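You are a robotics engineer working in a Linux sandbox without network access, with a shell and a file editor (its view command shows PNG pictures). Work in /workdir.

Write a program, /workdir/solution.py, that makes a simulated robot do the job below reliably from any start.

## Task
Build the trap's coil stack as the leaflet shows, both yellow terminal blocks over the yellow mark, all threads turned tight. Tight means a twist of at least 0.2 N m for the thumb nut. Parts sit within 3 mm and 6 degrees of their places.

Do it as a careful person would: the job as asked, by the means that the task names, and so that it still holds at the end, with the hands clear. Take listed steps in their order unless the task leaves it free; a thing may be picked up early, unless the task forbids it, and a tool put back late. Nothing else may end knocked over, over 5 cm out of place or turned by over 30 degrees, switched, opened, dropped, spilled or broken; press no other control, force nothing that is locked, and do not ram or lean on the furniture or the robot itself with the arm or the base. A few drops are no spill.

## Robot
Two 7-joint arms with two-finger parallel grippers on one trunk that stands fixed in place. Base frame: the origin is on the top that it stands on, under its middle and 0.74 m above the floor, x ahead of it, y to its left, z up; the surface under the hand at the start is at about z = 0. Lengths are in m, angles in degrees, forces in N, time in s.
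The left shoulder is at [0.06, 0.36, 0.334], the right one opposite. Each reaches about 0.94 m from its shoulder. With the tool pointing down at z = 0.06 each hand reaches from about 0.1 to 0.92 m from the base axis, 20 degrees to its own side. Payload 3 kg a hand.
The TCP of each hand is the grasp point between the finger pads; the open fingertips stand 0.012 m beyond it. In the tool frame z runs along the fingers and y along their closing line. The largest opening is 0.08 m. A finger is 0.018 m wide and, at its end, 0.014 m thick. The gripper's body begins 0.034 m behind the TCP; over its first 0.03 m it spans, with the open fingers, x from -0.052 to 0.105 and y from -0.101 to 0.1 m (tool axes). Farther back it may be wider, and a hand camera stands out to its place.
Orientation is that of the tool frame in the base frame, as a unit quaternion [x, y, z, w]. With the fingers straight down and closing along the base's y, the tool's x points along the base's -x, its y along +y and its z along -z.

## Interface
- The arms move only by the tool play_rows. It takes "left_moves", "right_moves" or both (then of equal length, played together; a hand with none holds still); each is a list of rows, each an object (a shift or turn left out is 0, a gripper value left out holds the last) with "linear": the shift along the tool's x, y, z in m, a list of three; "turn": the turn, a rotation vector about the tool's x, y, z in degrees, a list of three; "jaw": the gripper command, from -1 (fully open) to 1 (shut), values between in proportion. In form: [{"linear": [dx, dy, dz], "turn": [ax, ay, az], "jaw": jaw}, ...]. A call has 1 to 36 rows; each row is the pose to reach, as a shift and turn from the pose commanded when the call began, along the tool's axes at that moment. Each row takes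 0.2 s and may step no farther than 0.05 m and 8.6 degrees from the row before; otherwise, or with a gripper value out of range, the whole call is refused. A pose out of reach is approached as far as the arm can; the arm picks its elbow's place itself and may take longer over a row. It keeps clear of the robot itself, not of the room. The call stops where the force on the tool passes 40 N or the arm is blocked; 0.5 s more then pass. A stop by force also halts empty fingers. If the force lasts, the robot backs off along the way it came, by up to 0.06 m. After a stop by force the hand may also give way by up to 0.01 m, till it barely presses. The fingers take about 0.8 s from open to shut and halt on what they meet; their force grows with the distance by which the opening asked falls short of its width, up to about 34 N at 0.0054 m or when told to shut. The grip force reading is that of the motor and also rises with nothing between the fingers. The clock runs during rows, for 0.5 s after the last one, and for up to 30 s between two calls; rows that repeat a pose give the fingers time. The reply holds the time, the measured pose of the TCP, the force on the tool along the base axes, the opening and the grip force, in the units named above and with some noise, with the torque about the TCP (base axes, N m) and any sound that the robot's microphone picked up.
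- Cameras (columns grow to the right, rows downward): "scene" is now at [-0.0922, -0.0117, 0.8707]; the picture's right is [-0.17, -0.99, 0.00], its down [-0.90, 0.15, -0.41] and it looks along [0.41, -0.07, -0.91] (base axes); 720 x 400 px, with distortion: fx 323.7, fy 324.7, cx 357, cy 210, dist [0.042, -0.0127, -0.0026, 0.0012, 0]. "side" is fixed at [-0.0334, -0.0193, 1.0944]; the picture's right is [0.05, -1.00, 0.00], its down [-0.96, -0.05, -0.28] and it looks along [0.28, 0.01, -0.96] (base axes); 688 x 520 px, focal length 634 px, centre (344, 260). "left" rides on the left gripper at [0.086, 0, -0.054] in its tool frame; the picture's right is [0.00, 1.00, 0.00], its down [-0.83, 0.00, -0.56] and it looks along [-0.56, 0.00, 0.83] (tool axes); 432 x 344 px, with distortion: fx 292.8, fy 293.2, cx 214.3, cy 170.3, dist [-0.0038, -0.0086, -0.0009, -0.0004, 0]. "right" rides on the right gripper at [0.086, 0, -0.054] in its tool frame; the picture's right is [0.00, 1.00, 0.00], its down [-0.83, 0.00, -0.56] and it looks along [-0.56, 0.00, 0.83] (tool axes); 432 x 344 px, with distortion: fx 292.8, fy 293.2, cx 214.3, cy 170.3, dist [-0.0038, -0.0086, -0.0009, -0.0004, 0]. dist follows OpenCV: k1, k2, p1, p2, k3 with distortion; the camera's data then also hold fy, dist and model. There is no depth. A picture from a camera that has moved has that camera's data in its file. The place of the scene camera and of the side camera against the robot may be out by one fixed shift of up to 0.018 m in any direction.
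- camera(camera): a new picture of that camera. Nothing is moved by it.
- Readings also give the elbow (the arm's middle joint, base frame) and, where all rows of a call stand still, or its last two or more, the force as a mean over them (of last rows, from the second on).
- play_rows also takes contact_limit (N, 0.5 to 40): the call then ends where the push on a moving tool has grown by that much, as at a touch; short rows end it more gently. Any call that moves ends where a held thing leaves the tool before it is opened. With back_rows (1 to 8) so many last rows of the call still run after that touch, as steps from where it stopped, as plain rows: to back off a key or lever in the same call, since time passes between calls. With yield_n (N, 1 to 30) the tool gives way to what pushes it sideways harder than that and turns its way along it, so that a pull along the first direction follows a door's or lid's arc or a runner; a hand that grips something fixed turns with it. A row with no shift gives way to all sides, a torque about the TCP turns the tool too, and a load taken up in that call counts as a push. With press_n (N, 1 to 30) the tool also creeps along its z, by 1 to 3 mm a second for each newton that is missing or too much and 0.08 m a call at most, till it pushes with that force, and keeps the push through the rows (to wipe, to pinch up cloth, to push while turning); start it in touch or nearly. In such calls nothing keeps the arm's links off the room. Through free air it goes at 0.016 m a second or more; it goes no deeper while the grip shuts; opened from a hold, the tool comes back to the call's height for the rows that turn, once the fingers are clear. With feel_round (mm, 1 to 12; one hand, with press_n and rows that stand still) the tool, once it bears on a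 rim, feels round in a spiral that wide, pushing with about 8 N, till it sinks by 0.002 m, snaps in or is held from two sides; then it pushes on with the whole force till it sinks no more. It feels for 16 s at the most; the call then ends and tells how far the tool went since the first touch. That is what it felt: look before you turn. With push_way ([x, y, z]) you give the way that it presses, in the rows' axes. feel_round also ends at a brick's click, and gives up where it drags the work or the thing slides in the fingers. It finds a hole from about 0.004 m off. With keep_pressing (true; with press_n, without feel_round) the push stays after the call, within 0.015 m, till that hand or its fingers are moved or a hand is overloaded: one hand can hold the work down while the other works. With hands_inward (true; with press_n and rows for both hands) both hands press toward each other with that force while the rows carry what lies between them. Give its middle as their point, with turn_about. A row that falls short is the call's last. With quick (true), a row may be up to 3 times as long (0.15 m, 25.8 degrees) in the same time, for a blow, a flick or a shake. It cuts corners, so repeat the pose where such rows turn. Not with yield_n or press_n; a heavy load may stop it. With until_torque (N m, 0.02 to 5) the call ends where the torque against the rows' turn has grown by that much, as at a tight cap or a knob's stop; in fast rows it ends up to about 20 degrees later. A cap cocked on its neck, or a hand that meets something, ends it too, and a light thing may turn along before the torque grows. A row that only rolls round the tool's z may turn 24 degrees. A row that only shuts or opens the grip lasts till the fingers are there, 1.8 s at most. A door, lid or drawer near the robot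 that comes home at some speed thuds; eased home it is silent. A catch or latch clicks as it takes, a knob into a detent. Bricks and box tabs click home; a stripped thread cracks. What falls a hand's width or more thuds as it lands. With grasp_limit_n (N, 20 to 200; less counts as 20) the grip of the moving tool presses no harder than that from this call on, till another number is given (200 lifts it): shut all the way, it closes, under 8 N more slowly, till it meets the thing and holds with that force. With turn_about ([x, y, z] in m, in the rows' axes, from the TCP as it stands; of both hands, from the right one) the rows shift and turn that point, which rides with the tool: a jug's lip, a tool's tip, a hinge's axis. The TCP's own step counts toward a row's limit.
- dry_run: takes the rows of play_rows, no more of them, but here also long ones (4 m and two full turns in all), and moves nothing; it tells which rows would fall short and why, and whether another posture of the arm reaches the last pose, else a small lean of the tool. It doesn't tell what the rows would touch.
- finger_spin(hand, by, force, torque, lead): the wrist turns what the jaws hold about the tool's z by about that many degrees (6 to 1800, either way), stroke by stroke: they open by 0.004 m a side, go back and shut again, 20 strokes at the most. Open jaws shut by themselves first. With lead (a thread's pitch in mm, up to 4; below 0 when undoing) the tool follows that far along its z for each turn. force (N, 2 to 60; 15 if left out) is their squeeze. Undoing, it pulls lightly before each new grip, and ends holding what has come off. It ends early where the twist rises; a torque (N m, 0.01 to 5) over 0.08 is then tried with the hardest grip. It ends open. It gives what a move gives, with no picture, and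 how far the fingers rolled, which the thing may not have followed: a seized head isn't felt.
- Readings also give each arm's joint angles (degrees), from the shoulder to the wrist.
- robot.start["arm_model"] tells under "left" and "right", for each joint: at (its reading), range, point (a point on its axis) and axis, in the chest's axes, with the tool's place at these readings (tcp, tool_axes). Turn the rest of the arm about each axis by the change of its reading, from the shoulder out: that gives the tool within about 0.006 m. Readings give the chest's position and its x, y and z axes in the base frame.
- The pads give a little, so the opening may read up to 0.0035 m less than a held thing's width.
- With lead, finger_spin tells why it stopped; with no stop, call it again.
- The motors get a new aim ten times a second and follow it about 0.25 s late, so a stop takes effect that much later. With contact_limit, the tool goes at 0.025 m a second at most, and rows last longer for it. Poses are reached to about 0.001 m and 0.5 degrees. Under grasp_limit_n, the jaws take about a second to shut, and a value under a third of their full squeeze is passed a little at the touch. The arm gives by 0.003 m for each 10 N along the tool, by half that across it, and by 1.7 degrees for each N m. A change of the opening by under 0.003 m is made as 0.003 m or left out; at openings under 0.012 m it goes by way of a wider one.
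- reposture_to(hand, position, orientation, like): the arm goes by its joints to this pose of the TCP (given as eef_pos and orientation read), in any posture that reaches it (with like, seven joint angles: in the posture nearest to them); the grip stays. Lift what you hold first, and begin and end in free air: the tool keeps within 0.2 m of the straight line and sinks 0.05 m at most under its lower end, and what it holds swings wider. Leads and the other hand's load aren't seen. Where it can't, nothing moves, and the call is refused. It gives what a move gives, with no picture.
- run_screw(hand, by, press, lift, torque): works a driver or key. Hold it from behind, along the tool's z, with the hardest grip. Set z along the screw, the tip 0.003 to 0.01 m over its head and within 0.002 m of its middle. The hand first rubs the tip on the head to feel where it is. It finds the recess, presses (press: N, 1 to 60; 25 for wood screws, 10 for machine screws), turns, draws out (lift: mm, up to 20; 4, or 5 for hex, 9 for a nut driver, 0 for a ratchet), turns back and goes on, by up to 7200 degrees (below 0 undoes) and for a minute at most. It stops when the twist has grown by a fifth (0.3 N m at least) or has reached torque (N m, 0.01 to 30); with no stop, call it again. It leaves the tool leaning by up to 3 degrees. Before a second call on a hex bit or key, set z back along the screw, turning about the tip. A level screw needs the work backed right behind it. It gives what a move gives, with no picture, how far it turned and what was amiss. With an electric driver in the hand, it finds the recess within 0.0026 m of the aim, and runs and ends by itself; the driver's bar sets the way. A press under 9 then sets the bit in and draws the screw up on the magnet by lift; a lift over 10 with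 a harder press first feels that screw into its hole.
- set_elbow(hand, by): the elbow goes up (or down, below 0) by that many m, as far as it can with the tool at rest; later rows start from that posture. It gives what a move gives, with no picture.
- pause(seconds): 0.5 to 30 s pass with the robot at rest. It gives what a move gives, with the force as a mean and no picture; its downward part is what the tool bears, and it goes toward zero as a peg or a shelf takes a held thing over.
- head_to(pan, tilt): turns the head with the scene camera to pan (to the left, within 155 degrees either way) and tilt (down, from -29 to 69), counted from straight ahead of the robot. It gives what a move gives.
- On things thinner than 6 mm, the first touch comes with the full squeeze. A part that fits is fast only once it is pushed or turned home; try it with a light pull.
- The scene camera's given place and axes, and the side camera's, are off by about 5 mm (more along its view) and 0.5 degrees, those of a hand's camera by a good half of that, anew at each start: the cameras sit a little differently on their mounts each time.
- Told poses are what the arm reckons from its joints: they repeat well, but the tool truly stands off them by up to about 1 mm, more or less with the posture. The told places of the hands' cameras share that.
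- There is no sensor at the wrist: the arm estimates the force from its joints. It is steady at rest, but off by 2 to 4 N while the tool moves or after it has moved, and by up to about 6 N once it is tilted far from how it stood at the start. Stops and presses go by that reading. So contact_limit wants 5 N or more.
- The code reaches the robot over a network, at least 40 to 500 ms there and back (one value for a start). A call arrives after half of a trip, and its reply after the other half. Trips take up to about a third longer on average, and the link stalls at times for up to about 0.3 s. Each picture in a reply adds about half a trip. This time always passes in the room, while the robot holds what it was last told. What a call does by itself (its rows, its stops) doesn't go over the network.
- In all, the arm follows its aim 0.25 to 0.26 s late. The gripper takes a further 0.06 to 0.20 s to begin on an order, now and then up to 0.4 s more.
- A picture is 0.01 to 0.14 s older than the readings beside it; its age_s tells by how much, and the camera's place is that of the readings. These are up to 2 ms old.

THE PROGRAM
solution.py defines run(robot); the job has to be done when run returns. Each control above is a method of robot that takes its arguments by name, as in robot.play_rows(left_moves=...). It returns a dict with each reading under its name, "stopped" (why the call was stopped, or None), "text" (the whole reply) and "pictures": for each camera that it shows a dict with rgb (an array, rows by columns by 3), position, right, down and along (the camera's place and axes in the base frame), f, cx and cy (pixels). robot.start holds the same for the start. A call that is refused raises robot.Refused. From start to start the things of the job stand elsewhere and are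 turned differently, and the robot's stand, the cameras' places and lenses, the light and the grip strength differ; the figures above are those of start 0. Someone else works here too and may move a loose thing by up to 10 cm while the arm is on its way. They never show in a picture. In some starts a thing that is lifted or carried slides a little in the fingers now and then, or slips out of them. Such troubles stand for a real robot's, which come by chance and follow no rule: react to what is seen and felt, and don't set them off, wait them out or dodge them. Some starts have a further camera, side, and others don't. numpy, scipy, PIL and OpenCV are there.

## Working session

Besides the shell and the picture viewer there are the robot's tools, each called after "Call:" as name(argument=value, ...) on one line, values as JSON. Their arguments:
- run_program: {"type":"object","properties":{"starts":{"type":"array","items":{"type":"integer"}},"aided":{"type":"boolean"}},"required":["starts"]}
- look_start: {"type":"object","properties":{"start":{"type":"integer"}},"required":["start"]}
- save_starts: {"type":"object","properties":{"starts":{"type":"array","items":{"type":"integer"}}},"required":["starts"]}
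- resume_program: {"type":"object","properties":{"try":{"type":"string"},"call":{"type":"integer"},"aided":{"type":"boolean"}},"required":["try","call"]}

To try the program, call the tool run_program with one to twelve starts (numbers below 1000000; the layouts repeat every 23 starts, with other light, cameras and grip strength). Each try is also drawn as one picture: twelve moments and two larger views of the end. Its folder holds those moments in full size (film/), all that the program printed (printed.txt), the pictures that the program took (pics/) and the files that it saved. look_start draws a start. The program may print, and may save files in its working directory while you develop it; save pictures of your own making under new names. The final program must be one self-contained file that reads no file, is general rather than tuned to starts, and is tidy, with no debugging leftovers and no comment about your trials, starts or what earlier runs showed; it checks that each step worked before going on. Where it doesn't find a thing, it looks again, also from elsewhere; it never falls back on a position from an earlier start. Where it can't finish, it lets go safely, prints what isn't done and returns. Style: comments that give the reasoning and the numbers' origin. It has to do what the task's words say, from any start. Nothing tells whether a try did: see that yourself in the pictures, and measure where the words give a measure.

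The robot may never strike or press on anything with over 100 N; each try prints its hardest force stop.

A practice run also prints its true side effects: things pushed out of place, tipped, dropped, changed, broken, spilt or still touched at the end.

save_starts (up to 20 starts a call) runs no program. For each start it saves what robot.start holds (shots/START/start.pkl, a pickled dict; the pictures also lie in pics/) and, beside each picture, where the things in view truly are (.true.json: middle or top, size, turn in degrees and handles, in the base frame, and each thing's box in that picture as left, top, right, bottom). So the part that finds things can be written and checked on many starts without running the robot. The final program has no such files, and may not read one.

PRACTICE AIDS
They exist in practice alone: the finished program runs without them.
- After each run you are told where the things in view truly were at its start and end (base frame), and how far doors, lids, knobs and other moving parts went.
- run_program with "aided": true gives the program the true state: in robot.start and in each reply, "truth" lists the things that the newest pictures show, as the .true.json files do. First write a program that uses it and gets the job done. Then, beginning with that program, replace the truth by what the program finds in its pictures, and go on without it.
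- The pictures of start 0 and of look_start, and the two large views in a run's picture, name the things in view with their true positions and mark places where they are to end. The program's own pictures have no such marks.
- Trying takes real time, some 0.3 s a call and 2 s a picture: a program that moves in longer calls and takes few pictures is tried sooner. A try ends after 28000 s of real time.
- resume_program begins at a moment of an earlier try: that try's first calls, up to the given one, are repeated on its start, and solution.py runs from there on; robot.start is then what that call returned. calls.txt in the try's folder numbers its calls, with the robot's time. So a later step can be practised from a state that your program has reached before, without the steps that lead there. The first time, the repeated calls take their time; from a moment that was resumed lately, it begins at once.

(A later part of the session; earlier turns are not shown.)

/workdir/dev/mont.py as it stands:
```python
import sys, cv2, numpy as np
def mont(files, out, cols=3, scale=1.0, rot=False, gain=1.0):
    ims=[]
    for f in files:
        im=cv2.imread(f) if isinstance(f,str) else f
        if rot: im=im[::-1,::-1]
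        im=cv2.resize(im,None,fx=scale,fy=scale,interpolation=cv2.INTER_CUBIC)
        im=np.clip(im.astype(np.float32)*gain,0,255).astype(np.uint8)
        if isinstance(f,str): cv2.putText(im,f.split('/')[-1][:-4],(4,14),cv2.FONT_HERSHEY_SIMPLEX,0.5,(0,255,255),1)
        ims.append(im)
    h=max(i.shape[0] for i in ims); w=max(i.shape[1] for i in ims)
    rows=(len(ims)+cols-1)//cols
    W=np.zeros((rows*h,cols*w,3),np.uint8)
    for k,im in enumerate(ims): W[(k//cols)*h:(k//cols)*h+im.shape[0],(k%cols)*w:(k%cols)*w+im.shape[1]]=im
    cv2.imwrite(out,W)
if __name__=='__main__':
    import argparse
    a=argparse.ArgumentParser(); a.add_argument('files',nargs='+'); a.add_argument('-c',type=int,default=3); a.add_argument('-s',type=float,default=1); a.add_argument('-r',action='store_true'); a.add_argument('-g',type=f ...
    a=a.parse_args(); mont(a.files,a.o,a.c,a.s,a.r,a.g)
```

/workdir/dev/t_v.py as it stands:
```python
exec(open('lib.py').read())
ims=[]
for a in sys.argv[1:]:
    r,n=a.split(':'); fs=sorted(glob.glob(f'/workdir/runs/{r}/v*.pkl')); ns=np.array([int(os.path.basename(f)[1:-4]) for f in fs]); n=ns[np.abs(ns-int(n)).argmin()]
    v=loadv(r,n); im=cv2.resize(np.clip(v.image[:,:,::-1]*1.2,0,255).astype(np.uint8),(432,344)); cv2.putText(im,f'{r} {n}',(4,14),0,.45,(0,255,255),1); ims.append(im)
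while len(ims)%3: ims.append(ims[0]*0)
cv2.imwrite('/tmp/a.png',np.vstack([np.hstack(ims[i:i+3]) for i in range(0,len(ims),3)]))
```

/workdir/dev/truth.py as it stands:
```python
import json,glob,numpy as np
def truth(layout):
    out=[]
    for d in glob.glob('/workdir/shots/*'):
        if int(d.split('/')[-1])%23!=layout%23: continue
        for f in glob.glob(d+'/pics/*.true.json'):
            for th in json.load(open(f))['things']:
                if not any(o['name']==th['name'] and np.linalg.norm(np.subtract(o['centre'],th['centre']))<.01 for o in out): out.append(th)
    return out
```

```bash
cd /workdir; sed -n 251,480p src/60_job.py
```

```text
        return height() < FAR_ENOUGH.get(kind, 0.01) or kind is NUT and bool(arm.feel(raised(arm.aim, 6 * MM), 20))

    def tuck(self, arm, seat):
        """Starts the cell into its pocket, which is only 2 mm longer than it. Gives whether it went in.

        One end goes in first, well short of its wall, and is drawn up to that wall. The other
        end is then sure to clear its own wall."""
        cell, held = seat @ arm.held.pose, arm.held.pose
        far = -np.sign(held[0, 0])  # the end away from the camera, so that the camera rises
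        corner = shift(far * 0.035)

        def tool(along, aside, height, lean):
            return cell @ shift(far * along, aside, height) @ corner @ turn("y", far * lean) @ inv(held @ corner)

        for aside in (0, 1.2 * MM, -1.2 * MM):  # the pocket's play to either side
            arm.slide(tool(-3 * MM, aside, 0.015, 6))
            dipped = tool(-3 * MM, aside, 0.006, 6)
            if not arm.feel(dipped) or arm.aim[2, 3] < dipped[2, 3] + 2 * MM:
                arm.slide(tool(4 * MM, aside, 0.006, 6), 0.001, contact_limit=6)
                along = far * (inv(cell @ corner) @ arm.pose() @ held @ corner)[0, 3]
                arm.feel(tool(along - 0.5 * MM, aside, 0.005, 0))
                return True
        return False

    def tighten(self, arm, seat):
        """Spins a nut down its M6 thread (1 mm a turn) until it takes half again the 0.2 N m asked for."""
        for _ in range(6):  # a call makes 2.5 turns, and the thread has 6
            stopped = arm.call("finger_spin", hand=arm.name, by=1800, force=15, torque=0.3, lead=1.0)["stopped"] or ""
            arm.aim = arm.pose()
            if "torque" in stopped:
                return
            if "nothing" in stopped:
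                break
            # The hand sinks a little faster than the nut, so it is set back before it meets the plate.
            arm.set_jaws(NUT.grip.opening)
            arm.slide(at_height(arm.aim, seat[2, 3] + 3 * MM))
        raise Trouble("a nut did not come tight")

    def sits(self, arm, view, part):
        """Whether the picture shows most of the part, and that in its place."""
        place = self.check_base(arm, view) @ part.pose
        pose, share = refine(view, part.kind.solids, place, spreads(0.7, 0.7, 2, 0.5, 0.5, 0.5), 3 * MM)
        error = offset(place, pose)
        return (share > 0.6 and view.shows(apply(place, part.kind.corners)).mean() > 0.4
                and np.linalg.norm(error[:3]) < 3 * MM and np.linalg.norm(error[3:]) < math.radians(4)
                and (part.kind is not CELL or pocket_filled(view, place)))

    def verify(self, arm, part):
        """Checks by sight that a part is in its place, from up to three sides."""
        if self.sits(arm, arm.view(), part):
            return True
        for choice in (1, 2):
            look = self.look_at(apply(self.base, part.pose[:3, 3]), 0.19, choice)
            if look and self.sits(*look, part):
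                return True
        return False

    def free_spot(self, arm, place, shunned):
        """Where to set the held part down, as upright as the hand can and fit to be taken afresh.

        Gives the arm's posture over the spot, the tool's pose on it, and the part as it will lie."""
        held, kind = arm.held, arm.held.kind
        tilt = min(range(min(TILTS), max(TILTS) + 1),
                   key=lambda each: slant(DOWN @ turn("y", each) @ held.pose) + abs(each) / 10)
        part = Thing(kind, DOWN @ turn("y", tilt) @ held.pose)
        tool = shift(*-part.footing()[:3, 3]) @ DOWN @ turn("y", tilt)  # with the part on the origin
        space = self.space(arm, arm.grip.opening, held)
        spots = np.array(list(itertools.product(np.arange(0.24, 0.62, 0.04), np.arange(-0.52, 0.53, 0.04), [0.01])))
        room = distances(spots, space.blocks + space.own + space.other + shunned) - kind.radius
        # Best is a roomy spot close by, which the head has seen bare, and where the arm is not cramped.
        around = spin("z", np.arange(12) * np.pi / 6)[:, :, 0] * (kind.radius + 0.01)
        bare = sample(self.overview.open * (1 - self.overview.strange), self.overview.project(spots[:, None] + around))
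        cramp = np.maximum(0.42 - np.hypot(*(spots - arm.linkage.shoulder)[:, :2].T), 0)
        cost = np.linalg.norm(spots - arm.aim[:3, 3], axis=1) - 6 * np.minimum(room, 0.07) - bare.mean(1) + 3 * cramp
        usable = (room > 0.02) & (apply(inv(self.leaflet), spots)[:, 1] < 0) & self.on_mat(spots)
        for x, y, _ in spots[usable][cost[usable].argsort()]:
            seats = [level(x, y, 0, yaw) @ tool for yaw in range(0, 360, 30)]
            options = [(*found, seat) for seat in seats if (found := space.reach(over(seat), seat, arm.joints()))]
            for _, joints, seat in sorted(options, key=lambda each: each[0])[:1 if part.upright() else 6]:
                thing = Thing(kind, seat @ held.pose)
                if thing.upright():  # it settles flat
                    thing.pose = at_height(thing.footing(), 0)
                if place is None or (self.choose_pick([thing], kind.grip, place, [0]) if thing.upright()
                                     else self.choose_pick([thing], kind.grip)):
                    return joints, seat, thing
        raise Trouble(f"there is no room to set the {kind.name} down")

    def set_down(self, arm, place):
        """Puts the held part on the table.

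        An early touch may be something that has not been seen, so another spot is tried. If the
        touch comes just as early there, the part has only slid in the fingers."""
        shunned, touches = [], []
        for _ in range(3):
            joints, seat, thing = self.free_spot(arm, place, shunned)
            self.travel(arm, joints)
            arm.slide(raised(seat, 0.035))
            for _ in range(3):  # the force's own error can stop it short
                if not arm.feel(raised(seat, -2 * MM)) or arm.aim[2, 3] < seat[2, 3] + 3 * MM:
                    break
            early = arm.aim[2, 3] - seat[2, 3]
            if early < 5 * MM or any(abs(early - touch) < 3 * MM for touch in touches):
                arm.held = None
                arm.set_jaws(arm.grip.opening)
                self.loose.append(thing)
                arm.slide(over(seat))
                return
            arm.slide(over(seat))
            shunned.append(block(thing.pose, (0, 0, 0.03), thing.kind.radius))
            touches.append(early)
        raise Trouble(f"the {thing.kind.name} meets something wherever it is set down")

    def rise(self, arm):
        """Goes straight up off the rods, or out from among the parts the way it came."""
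        if arm.shut and not arm.held:
            arm.set_jaws(np.clip(arm.read("finger_gap") + 0.015, 0.03, 0.08))
        if apart(arm.aim, self.base) < 0.17:
            goal = at_height(arm.aim, HOVER + 0.03)
        else:
            goal = over(arm.aim, (0.085 - arm.aim[2, 3]) / LIFT)
        if goal[2, 3] > arm.aim[2, 3] + 8 * MM:
            arm.slide(goal)

    def attempt(self, kind, place):
        """One go at a step. Gives whether the part is then in its place."""
        things = [thing for thing in self.loose if thing.kind is kind]
        if self.left(kind) > 1:  # what has come to lie on the base or the stack is in the way of its fellows
            things = [thing for thing in things if thing.lowest() > 3 * MM] or things
        threaded = [thing for thing in things if kind is NUT and apart(thing.pose, self.base @ place) < 6 * MM]
        if threaded:  # a nut that is on its rod already has only to be tightened
            pick = self.choose_pick(threaded, kind.grip, tilts=[0])
        else:  # what cannot be taken so that it goes straight on is first moved to free table
            pick = self.choose_pick(things, kind.grip, place)
            for grip in kind.grips:
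                pick = pick or self.choose_pick(things, grip)
        if pick is None:
            # What is in the way may be only an old or false sighting, so all that is forgotten.
            self.loose = [each for each in self.loose if apart(each.pose, things[0].pose) > 0.1]
            self.last_seen = things[0].pose[:3, 3]
            for arm in self.arms:
                arm.barred.clear()
            raise Trouble(f"neither arm can reach the {kind.name}")
        arm, self.last_seen = pick.arm, pick.thing.pose[:3, 3]
        if threaded:
            self.let_go(arm, kind, arm.base @ place @ inv(self.approach(pick).pose), HOVER - place[2, 3])
        else:
            self.take(pick)
            entry = self.choose_entry(arm, arm.held, place) if pick.grip is kind.grip else None
            if entry is None:
                self.set_down(arm, place)
                return False
            self.put(arm, entry)
        if not self.verify(arm, Thing(kind, place)):
            raise Trouble(f"the {kind.name} does not show in its place")
        return True

    def recover(self, kind, place):
        """Frees the hand after some trouble. Gives whether the part has ended in its place after all."""
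        arm = self.active
        if arm is None:
            return False
        if arm.lost_at is not None:
            self.dropped, self.last_seen, arm.lost_at = kind, arm.lost_at[:3, 3], None
        self.rise(arm)
        if arm.held:
            self.set_down(arm, place)
        elif self.dropped and self.last_seen is not None:
            there = apart(shift(*self.last_seen), self.base @ place) < 0.05
            if there and kind is not NUT and self.verify(arm, Thing(kind, place)):
                return True
            self.look_for_parts(self.last_seen, 0.27)
        return False

    def get_ready(self):
        for _ in range(3):
            try:
                return self.survey()
            except Trouble as trouble:
                print(f"Looking again: {trouble}.")
        raise Trouble("the bench could not be surveyed")

    def do_step(self, kind, place):
        """Keeps at a step until the part is in its place, for 60 goes or half an hour at most."""
        self.last_seen, troubled, troubles = None, False, 0
        for arm in self.arms:
            arm.barred.clear()
        deadline = self.readings["time_s"] + 1800
        for _ in range(60):
            try:
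                if self.readings["time_s"] > deadline or not troubled and not self.search_for(kind, self.last_seen):
                    break
                if self.recover(kind, place) if troubled else self.attempt(kind, place):
                    self.built.append(Thing(kind, place))
                    self.dropped = None
                    return
                troubled = False
            except Trouble as trouble:
                print(f"Trying again: {trouble}.")
                troubled, troubles = True, troubles + 1
                if troubles >= 3:  # it may not be lying flat on the table as it seems to
                    self.dropped = kind
        found = any(thing.kind is kind for thing in self.loose)
        raise Trouble(f"the {kind.name} could not be {'put on' if found else 'found'}")

    def stand_down(self):
        """Leaves nothing in the hands, and takes them out of the way."""
        for _ in range(3):
            try:
                if self.active and self.leaflet is not None:
                    self.rise(self.active)
                    if self.active.held:
                        self.set_down(self.active, None)
                return self.park()
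            except Trouble as trouble:
                print(f"While standing down: {trouble}.")


def run(robot):
    job = Job(robot)
    try:
        job.get_ready()
        for kind, place in STEPS:
            job.do_step(kind, place)
    except Trouble as trouble:
        print(f"Giving up: {trouble}.")
    job.stand_down()
    missing = [kind.name for kind, _ in STEPS[len(job.built):]]
    print(f"Not put on: {', '.join(missing)}." if missing else "The stack is built and its four nuts are tight.")
```

```bash
cd /workdir; ls runs | tail -30; cat dev/wrap.py; grep -n "40 N\|passed\|force on" runs/025_start21/log.txt | head
```

```text
022_start8
022_start9
023_start0
023_start1
023_start10
023_start11
023_start13
023_start16
023_start17
023_start18
023_start19
023_start3
023_start4
023_start7
024_start0
024_start12
024_start14
024_start15
024_start21
024_start3
024_start7
024_start9
025_start0
025_start10
025_start14
025_start15
025_start21
025_start3
025_start4
025_start7


# ================================================================ development wrapper
import pickle as _pk, time as _tm, traceback as _tb
np.set_printoptions(precision=2, suppress=True, linewidth=200)
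_LOG = open("log.txt", "w"); _S = dict(job=None, n=0, t0=_tm.time(), t=0.0)
def log(*a): print(f"[{_S['t']:6.1f}|{_tm.time()-_S['t0']:6.0f}]", *a, file=_LOG, flush=True)
def six(a, b): return (offset(a, b) * [1e3, 1e3, 1e3, 57.3, 57.3, 57.3]).round(2)
def state(job):
    return dict(dropped=job.dropped and job.dropped.name, base=job.base, leaflet=job.leaflet, head_error=job.head_error, active=job.active and job.active.name,
                loose=[(t.kind.name, t.pose, t.merit) for t in job.loose], built=[(t.kind.name, t.pose) for t in job.built],
                arms={a.name: dict(mount=a.mount, base=a.base, aim=a.aim, opening=a.opening, held=a.held and (a.held.kind.name, a.held.pose)) for a in job.arms})
def _short(s): return s.replace('the force on the tool changed by as much as was asked', 'TOUCH').split('; the commanded')[0].replace('stopped in ', '').replace(' (left hand)', '').replace(' (right hand)', '')[:140]
class Proxy:
    def __init__(s, r): s._r = r; s.start = r.start; s.Refused = r.Refused
    def __getattr__(s, name):
        def call(**kw):
            try: r = getattr(s._r, name)(**kw)
            except s.Refused as e: log("REFUSED", name, e, *([np.round(_S['job'].arms[0].readings[kw['hand']+'_joint angles']), '->', np.round(kw['like'])] if 'like' in kw else [])); raise
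            _S['t'] = r.get('time_s', _S['t']); _S['n'] += 1
            if name == 'dry_run':
                _S['n'] -= 1
                if 'fall short' in r['text']: log('DRY', r['text'][:170])
            elif name == 'camera':
                pic = _S['pic'] = r['pictures'][kw['camera']]
                _pk.dump(dict(pic=pic, reply={**{k: v for k, v in _S['job'].arms[0].readings.items() if k != 'pictures'}, **{k: v for k, v in r.items() if k != 'pictures'}}, state=state(_S['job'])), open(f"v{_S['n']:03d}.pkl", 'wb'))
                log(f"#{_S['n']} camera", kw['camera'])
            else:
                h = kw.get('hand') or ('left' if 'left_moves' in kw else 'right')
                opts = {k: v for k, v in kw.items() if k not in ('hand', 'position', 'orientation', 'like', 'left_moves', 'right_moves')}
                dq = f"dq={np.abs(np.array(r[h+'_joint angles'])-kw['like']).max():.1f} q={np.round(kw['like'])}" if 'like' in kw else ''
                log(f"#{_S['n']} {name[:6]} {h[0]} {opts or ''} p={np.round(np.array(r[h+'_eef_pos'])*1e3,1)} F={r[h+'_contact_force']} gap={r[h+'_finger_gap']*1e3:.1f}/{r[h+'_finger_force']} {dq} {r.get('fingers rolled','')} {_short(r['stopped'] or '')}", *[l for l in r['text'].split('\n') if 'sound' in l or 'heard' in l or 'felt' in l])
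            return r
        return call
def _spy(owner, name, show):
    f = getattr(owner, name)
    def g(*a, **k):
        t = _tm.time(); r = f(*a, **k); s = show(r, *a, **k)
        if s is not None: log(f"  {name} ({_tm.time()-t:.1f}s)", s)
        return r
    setattr(owner, name, g)
_refine = refine
def refine(view, solids, pose, spread, leeway, axes=None):
    import sys; r = _refine(view, solids, pose, spread, leeway, axes); who = sys._getframe(1).f_code.co_name
    if who not in ('candidates','perched','check_grip','<genexpr>','<listcomp>'):
        ax = pose if axes is None else axes
        log(f"  refine {who}", six(ax, r[0] @ inv(pose) @ ax), f"share {r[1]:.2f}")
    return r
_spy(Bench, 'note', lambda r, *a: '; '.join(f"{t.kind.name.split()[0 if 'coil' in t.kind.name or 'clamp' in t.kind.name else -1]}{f'(s{slant(t.pose):.0f} z{t.lowest()*1e3:.0f})' if slant(t.pose) > 1 or abs(t.lowest()) > .001 else ''} {t.middle()[0,3]*1e3:.1f},{t.middle()[1,3]*1e3:.1f},{heading(t.footing()):.0f} m{t.merit:.2f}" for t in r))
_spy(Bench, 'calibrate', lambda r, s, arm: f"{arm.name} mount {six(np.eye(4), arm.mount)} base {arm.base[:2,3]*1e3} {heading(arm.base):.2f}")
_spy(Job, 'choose_pick', lambda r, *a, **k: r and f"{r.arm.name} {r.thing.kind.name} at {r.thing.pose[:2,3]*1e3} tilt {r.tilt} {'SPARE' if r.grip is not r.thing.kind.grip else ''} cost {r.cost:.2f}")
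import sys as _sys
_spy(Job, 'choose_entry', lambda r, *a: None if _sys._getframe(2).f_code.co_name == 'choose_pick' else r and f"cost {r.cost:.2f} turn {heading(r.place):.0f} drop {r.drop}" or 'NONE')
_spy(Space, 'route', lambda r, *a, **k: 'NONE' if r is None else f"{len(r)} postures" if len(r) > 2 else None)
_cg = Job.check_grip
def _cg2(self, arm, view):
    old = arm.held.pose.copy(); _cg(self, arm, view); t = arm.pose()
    sh = _refine(View(_S['pic'], arm.mount), arm.held.kind.solids, t @ arm.held.pose, spreads(0,0,0,0,0,0), 0.001, t)[1]
    log("  grip", arm.held.kind.name, six(np.eye(4), arm.held.pose @ inv(old)), f"share~{sh:.2f}")
Job.check_grip = _cg2
_print = print
def print(*a, **k):
    _print(*a, **k)
    if 'file' not in k: log("PRINT", *a)
_init = Bench.__init__
def _init2(self, robot): _init(self, robot); _S['job'] = self
Bench.__init__ = _init2
_run = run
def run(robot):
    try: _run(Proxy(robot))
    except Exception: print(_tb.format_exc())
    print(f"end t={_S['t']:.0f} real={_tm.time()-_S['t0']:.0f}")
80:[ 164.8|   251] #57 play_r l  p=[350.1 150.   31.1] F=[-1.6, 0.9, 1.4] gap=79.9/0.1   row 1: the force on the tool passed its limit at 40 N (the readings are from after the stop)
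323:[ 357.5|   561] #153 play_r l {'contact_limit': 12} p=[313.9 195.4  89.1] F=[-2.1, -1.1, 0.1] gap=14.1/29.8   row 2: the force on the tool passed its limit at 40 N (the readings are from after the stop)
```

```bash
cd /workdir; awk 'length > 120 {print FILENAME": "FNR": "length}' src/*.py; python -m pyflakes --version 2>&1 | head -1; cat dev/ed.py
```

```text
src/10_parts.py: 141: 121
src/10_parts.py: 144: 121
src/20_vision.py: 98: 131
src/40_arm.py: 123: 137
src/50_bench.py: 106: 122
src/50_bench.py: 208: 124
src/50_bench.py: 215: 122
src/50_bench.py: 230: 121
python3.13: No module named pyflakes
def sub(f,a,b,n=1):
    s=open(f).read(); assert s.count(a)>=1,(f,a); open(f,'w').write(s.replace(a,b) if n==0 else s.replace(a,b,n))
def between(f,a,b,new):
    s=open(f).read(); i=s.index(a); j=s.index(b,i) if b else len(s); open(f,'w').write(s[:i]+new+s[j:])
H,P,V,K,A,B,J=['/workdir/src/'+n+'.py' for n in('00_head','10_parts','20_vision','30_kin','40_arm','50_bench','60_job')]; W='/workdir/dev/wrap.py'
```

```bash
cd /workdir; sed -n 72,84p runs/025_start21/log.txt | cut -c1-220; echo ...; sed -n 308,330p runs/025_start21/log.txt | cut -c1-220; grep -h "40 N" runs/02[0-4]*/log.txt | cut -c1-200 | head -30
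```

```text
[ 145.5|   213] #51 repost l  p=[251.7  45.9 179.9] F=[1.3, 1.6, -2.2] gap=73.8/30.0 dq=2.9 q=[ -69.   35.  110.  165.  -46.   27. -103.]  
[ 147.1|   215] #52 repost l  p=[348.4 150.6 146.5] F=[-0.6, -1.3, -3.4] gap=73.8/30.3 dq=3.3 q=[ -82.   25.  108.  161.  -44.   36. -113.]  
[ 147.1|   217] #53 camera left
[ 147.1|   225]   grip red coil [-1.89 -0.02 -1.14 -0.09 -0.26 -0.03] share~0.70
[ 147.1|   225]   refine check_base [ 0.16  0.09  0.75 -0.   -0.   -0.1 ] share 0.92
[ 155.4|   234] #54 play_r l  p=[350.  149.9 131.8] F=[-1.6, -0.3, -2.9] gap=73.8/30.1   
[ 157.1|   238] #55 play_r l {'contact_limit': 7} p=[349.9 150.7 119.1] F=[0.0, 0.3, -2.1] gap=73.8/30.1   
[ 163.4|   248] #56 play_r l {'contact_limit': 12} p=[350.1 150.4  32.6] F=[-1.8, 1.9, 1.2] gap=73.8/30.1   
[ 164.8|   251] #57 play_r l  p=[350.1 150.   31.1] F=[-1.6, 0.9, 1.4] gap=79.9/0.1   row 1: the force on the tool passed its limit at 40 N (the readings are from after the stop)
[ 166.7|   254] #58 play_r l  p=[349.5 150.7 145.7] F=[-0.6, -1.2, -0.9] gap=79.9/0.0   
[ 166.7|   256] #59 camera left
[ 166.7|   256]   refine check_base [ 0.4   0.27  1.16 -0.   -0.   -0.12] share 0.84
[ 166.7|   256]   refine sits [-0.25  0.49 -0.11 -0.1  -0.04  0.02] share 0.80
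...
[ 334.8|   530]   note (0.3s) sleeve 425.8,525.5,0 m0.47
[ 337.6|   532] #142 play_r l  p=[440.  533.2  65.8] F=[0.0, -0.8, -0.2] gap=30.2/0.2   
[ 340.7|   534] #143 play_r l {'contact_limit': 7} p=[428.4 527.2  33.2] F=[-0.5, 0.0, 2.0] gap=30.2/0.0   
[ 342.2|   536] #144 play_r l {'grasp_limit_n': 200} p=[428.4 527.2  33.3] F=[-0.3, 0.1, 2.3] gap=14.6/30.1   
[ 343.8|   539] #145 play_r l  p=[451.4 540.   97.7] F=[0.7, -0.7, -0.3] gap=14.4/29.9   
[ 343.8|   539]   choose_entry (0.2s) cost 2.02 turn -30 drop 0.006
[ 346.4|   543] #146 repost l  p=[312.2 194.1 161.4] F=[-2.9, 0.6, -1.8] gap=14.4/29.9 dq=2.7 q=[ 28.  -3.  21. 152. -28.  70. -21.]  
[ 346.4|   544] #147 camera left
[ 346.4|   544]   grip spacer sleeve [-0.66 -0.15 -0.34  0.08 -0.27  0.36] share~0.82
[ 346.4|   544]   refine check_base [ 0.44  1.4   0.09 -0.   -0.   -0.09] share 0.90
[ 348.2|   546] #148 play_r l  p=[313.5 195.  146.2] F=[-0.8, -0.2, 1.1] gap=14.4/30.2   
[ 350.0|   549] #149 play_r l {'contact_limit': 7} p=[314.  194.9 134.5] F=[-0.4, -1.7, 0.5] gap=14.4/29.9   
[ 353.4|   554] #150 play_r l {'contact_limit': 12} p=[314.  194.8  91. ] F=[-1.2, -0.9, -0.3] gap=14.4/29.9   row 13: TOUCH
[ 354.8|   556] #151 play_r l {'contact_limit': 12} p=[314.  195.1  90.6] F=[-2.0, -0.4, 1.4] gap=14.3/30.0   row 2: TOUCH
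[ 356.2|   559] #152 play_r l {'contact_limit': 12} p=[314.1 195.3  90. ] F=[1.7, 4.3, 0.7] gap=14.1/30.1   row 2: TOUCH
[ 357.5|   561] #153 play_r l {'contact_limit': 12} p=[313.9 195.4  89.1] F=[-2.1, -1.1, 0.1] gap=14.1/29.8   row 2: the force on the tool passed its limit at 40 N (the readings are from after the stop)
[ 358.8|   563] #154 play_r l {'contact_limit': 12} p=[314.  195.6  88.9] F=[-3.1, -0.9, -0.6] gap=14.1/30.6   row 2: TOUCH
[ 360.6|   565] #155 play_r l  p=[314.  195.6  89.2] F=[-3.6, -0.2, -0.7] gap=30.2/0.2   
[ 362.1|   567] #156 play_r l  p=[314.  195.3 162. ] F=[-2.3, -0.3, -1.5] gap=30.2/0.0   
[ 362.1|   568] #157 camera left
[ 362.1|   568]   refine check_base [ 0.14  0.87  0.16 -0.   -0.   -0.27] share 0.86
[ 362.1|   568]   refine sits [ 0.26  0.26  0.29 -0.03  0.01 -0.  ] share 0.71
[ 362.1|   569]   choose_pick (0.7s) right spacer sleeve at [456.03 260.01] tilt 45  cost 7.36
[ 120.4|   188] #46 play_r r  p=[349.7 -50.   53.4] F=[0.6, -1.1, 0.0] gap=45.7/0.0   row 1: the force on the tool passed its limit at 40 N (the readings are from after the stop)
[ 383.4|   681] #207 play_r l  p=[351.2  48.4 141.1] F=[-1.4, 2.2, 4.4] gap=39.8/26.3   row 2: the force on the tool passed its limit at 40 N (the readings are from after the stop)
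[ 490.1|   933] #258 play_r l  p=[351.6  49.3 142.2] F=[-0.8, 0.6, 4.8] gap=39.8/23.4   row 2: the force on the tool passed its limit at 40 N (the readings are from after the stop)
[ 231.9|   450] #94 play_r l  p=[ 300.3 -101.1   53.3] F=[2.2, -0.4, 1.7] gap=41.8/0.1   row 1: the force on the tool passed its limit at 40 N (the readings are from after the stop)
[4359.3|  7350] #634 finger l {'by': 1800, 'force': 15, 'torque': 0.3, 'lead': 1.0} p=[389.4   1.8 120.3] F=[-1.3, -2.0, 2.5] gap=14.2/34.1  11.0 the force on the tool passed its limit at 40 N (the re
```

```bash
cd /workdir; for d in runs/025_start*; do echo $d $(tail -2 $d/printed.txt | head -1 | cut -c1-100); done; cat dev/brief.sh; cat t_v.py
```

```text
runs/025_start0 The stack is built and its four nuts are tight.
runs/025_start10 The stack is built and its four nuts are tight.
runs/025_start14 Not put on: thumb nut.
runs/025_start15 The stack is built and its four nuts are tight.
runs/025_start21 The stack is built and its four nuts are tight.
runs/025_start3 The stack is built and its four nuts are tight.
runs/025_start4 Not put on: thumb nut.
runs/025_start7 The stack is built and its four nuts are tight.
#!/bin/sh
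# brief.sh run pattern nlines
awk -v p="$2" -v N="$3" '$0~p{f=1} f&&(/camera|note|PRINT|choose_pick|grip |grasp_limit|TOUCH|left the tool|NONE|REFUSED|DRY/){print; n++} n>=N{exit}' /workdir/runs/$1/log.txt | sed 's/^\[[^]]*\] *//; s/F=\[[^]]*\]//; s/dq=.*q=\[[^]]*\]//; s/Trying again: //; s/{[^}]*}//; s/([0-9.]*s)//; s/thumb nut/nut/g' | awk '/camera/{printf "%s ", $1; next} {print}' | cut -c1-190cat: t_v.py: No such file or directory
```

```bash
cd /workdir; ls dev; for s in 14 4; do echo == $s; sort runs/025_start$s/printed.txt | uniq -c | sort -rn | head -8; done; cat dev/t_v.py; cat dev/lib.py
```

```text
base0.py
bases.pkl
brief.sh
cal.py
dims.py
drops.py
e1.py
e2.py
e3.py
e4.py
e5.py
e5base.py
e6.py
ed.py
fake.py
fits5.pkl
gen_tight.py
kin0.py
lib.py
mont.py
note5.pkl
nutres.npy
nutset.pkl
nutset2.pkl
nutset5.pkl
probe_s.pkl
t_allow.py
t_c.py
t_col.py
t_crop.py
t_dims.py
t_disp.py
t_dq.py
t_dq2.py
t_dq3.py
t_dq4.py
t_dq5.py
t_dq6.py
t_drop.py
t_g128.py
t_g2.py
t_grip.py
t_grip2.py
t_hard.py
t_l12.py
t_l12b.py
t_leaf.py
t_leaf2.py
t_lf.py
t_lf2.py
t_mat.py
t_miss.py
t_note5.py
t_note6.py
t_nutset.py
t_nutset2.py
t_nutset3.py
t_nutset4.py
t_nutset5.py
t_park.py
t_pick7.py
t_post.py
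t_post2.py
t_probe.py
t_probe2.py
t_probe3.py
t_probe4.py
t_probe5.py
t_prof.py
t_reach.py
t_ref.py
t_ref2.py
t_regr.py
t_rows.py
t_s3.py
t_scene.py
t_settle.py
t_show5.py
t_sight.py
t_sits.py
t_sits2.py
t_sits4.py
t_slips.py
t_spare.py
t_spare2.py
t_spare3.py
t_tint.py
t_v.py
t_wall.py
t_wall2.py
truth.py
tumble.py
util.py
vis0.py
wrap.py
x_margin.py
x_probe.py
x_probe2.py
x_probe3.py
== 14
     16 Trying again: the thumb nut is not where it was.
      5 Trying again: neither arm can reach the thumb nut.
      3 Trying again: forced slip.
      2 Trying again: the jaws shut to 0 mm, which is not a thumb nut.
      1 end t=2481 real=3463
      1 Trying again: the spacer sleeve slipped out of the fingers.
      1 Not put on: thumb nut.
      1 Giving up: the thumb nut could not be found.
== 4
     19 Trying again: the thumb nut is not where it was.
     10 Trying again: neither arm can reach the thumb nut.
      5 Trying again: forced slip.
      1 end t=2053 real=3001
      1 Trying again: the right arm fell short of its aim.
      1 Trying again: the jaws shut to 0 mm, which is not a thumb nut.
      1 Trying again: the jaws shut to 0 mm, which is not a spacer sleeve.
      1 Not put on: thumb nut.
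exec(open('lib.py').read())
ims=[]
for a in sys.argv[1:]:
    r,n=a.split(':'); fs=sorted(glob.glob(f'/workdir/runs/{r}/v*.pkl')); ns=np.array([int(os.path.basename(f)[1:-4]) for f in fs]); n=ns[np.abs(ns-int(n)).argmin()]
    v=loadv(r,n); im=cv2.resize(np.clip(v.image[:,:,::-1]*1.2,0,255).astype(np.uint8),(432,344)); cv2.putText(im,f'{r} {n}',(4,14),0,.45,(0,255,255),1); ims.append(im)
while len(ims)%3: ims.append(ims[0]*0)
cv2.imwrite('/tmp/a.png',np.vstack([np.hstack(ims[i:i+3]) for i in range(0,len(ims),3)]))
import glob,pickle,sys,time,json,os
sys.path.insert(0,'/workdir/dev')
for f in sorted(glob.glob('/workdir/src/*.py')): exec(compile(open(f).read(),f,'exec'))
from mont import mont
from truth import truth
np.set_printoptions(precision=3,suppress=True,linewidth=170)
def load(f,mount=np.eye(4)):
    d=pickle.load(open(f,'rb')); v=View(d['pic'],mount); r=d['reply']; v.reply=r; v.name=f
    h=min(('left','right'),key=lambda h:np.linalg.norm(r[h+'_eef_pos']-v.told[:3,3])); v.hand=h
    v.tool=frame(Rotation.from_quat(r[h+'_orientation']).as_matrix(),r[h+'_eef_pos']); v.gap=r[h+'_finger_gap']
    for s in (1,-1):
        v.cover(apply(v.tool,np.array([(x,s*(v.gap/2+y),z) for x in(-.0105,.0105) for y,z in((0,.012),(.014,.012),(0,-.034),(.028,-.034))])))
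    return v
def draw(v,items,s=2,gain=1.3):
    im=np.clip(cv2.resize(v.image[:,:,::-1],None,fx=s,fy=s,interpolation=cv2.INTER_CUBIC)*gain,0,255)
    im=(im*(.6+.4*cv2.resize(v.open,None,fx=s,fy=s))[...,None]).astype(np.uint8)
    for solids,pose,*txt in items:
        M=inv(v.pose)@pose; P,at,n,ok=v.edges_near(M,solids,1.5); uv=v.pixels(apply(M,P)); ok=ok&(np.linalg.norm(uv-at,axis=1)<1)
        for u,o in zip(uv,ok): cv2.circle(im,tuple(((u*s+(s-1)/2)*8).astype(int)),8,(0,255,0) if o else (0,0,255),-1,cv2.LINE_AA,3)
        if txt: cv2.putText(im,txt[0],tuple((v.project(pose[:3,3])*s).astype(int)),0,.45,(0,255,255),1)
    return im
KN={k.name:k for k in KINDS}
def loadv(run,n):
    d=pickle.load(open(f'/workdir/runs/{run}/v{n:03d}.pkl','rb')); r=d['reply']; st=d['state']; v0=View(d['pic'])
    h=min(('left','right'),key=lambda h:np.linalg.norm(r[h+'_eef_pos']-v0.told[:3,3]))
    if v0.size[0]!=432: v0.pose[:3,3]+=st['head_error']; v0.st=st; return v0
    v=load(f'/workdir/runs/{run}/v{n:03d}.pkl',st['arms'][h]['mount']); v.st=st; v.arm=st['arms'][h]; return v
def revive(v):
    "A Job in the state that a logged picture was taken in"
    class R:
        class Refused(Exception): pass
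        start=None
    r=R(); lay=pickle.load(open('/workdir/shots/0/start.pkl','rb')); r.start=lay
    j=Job(r); st=v.st; j.arms[0].readings.update(getattr(v,'reply',{}))
    j.base,j.leaflet,j.head_error=st['base'],st['leaflet'],st['head_error']
    j.dropped=KN.get(st.get('dropped'))
    j.built=[Thing(KN[k],p) for k,p in st['built']]; j.loose=[]
    for k,p,m in st['loose']:
        t=Thing(KN[k],p); t.merit=m; j.loose.append(t)
    for a in j.arms:
        s=st['arms'][a.name]; a.mount,a.base,a.aim,a.opening=s['mount'],s['base'],s['aim'],s['opening']
        a.held=s['held'] and Thing(KN[s['held'][0]],s['held'][1])
        if st['active']==a.name: j.active=a
    return j
```

```bash
cd /workdir; for s in 14 4; do echo == $s; grep -n "forced slip" runs/025_start$s/log.txt | tail -1; grep "calibrate" runs/025_start$s/log.txt | tail -1; done; n=$(grep -n "forced slip" runs/025_start14/log.txt | tail -1 | cut -d: -f1); tail -n +$n runs/025_start14/log.txt | grep -E "note|PRINT" | sed 's/^\[[^]]*\] *//; s/([0-9.]*s)//' | cut -c1-120 | head -70
```

```text
== 14
632:[ 983.8|  1605] PRINT Trying again: forced slip.
[  43.4|    71]   calibrate (23.5s) right mount [-1.74  0.12  3.32  0.15  0.23 -0.37] base [349.87  50.09] -89.73
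== 4
831:[1076.1|  1716] PRINT Trying again: forced slip.
[  45.4|    71]   calibrate (24.2s) right mount [-1.57  0.88 -8.41  0.11  0.21  0.11] base [349.71 -49.44] -90.30
PRINT Trying again: forced slip.
note  
note  
note  
note  
note  
note  
note  
note  
note  
note  
note  
note  
note  
note  
note  
note  
note  
note  
note  
note  
note  
note  
note  
note  
note  
note  nut(s0 z41) 347.7,-9.3,0 m0.36
note  
PRINT Trying again: the thumb nut is not where it was.
note  
note  
note  
note  
note  
note  
note  
note  
note  
note  
note  
note  
note  
note  
note  
note  
note  
note  
note  
note  
note  
note  
note  
note  
note  
note  
note  
note  
note  
note  
note  
note  
note  
note  
note  
note  
note  
note  
note  
note  
note  
```

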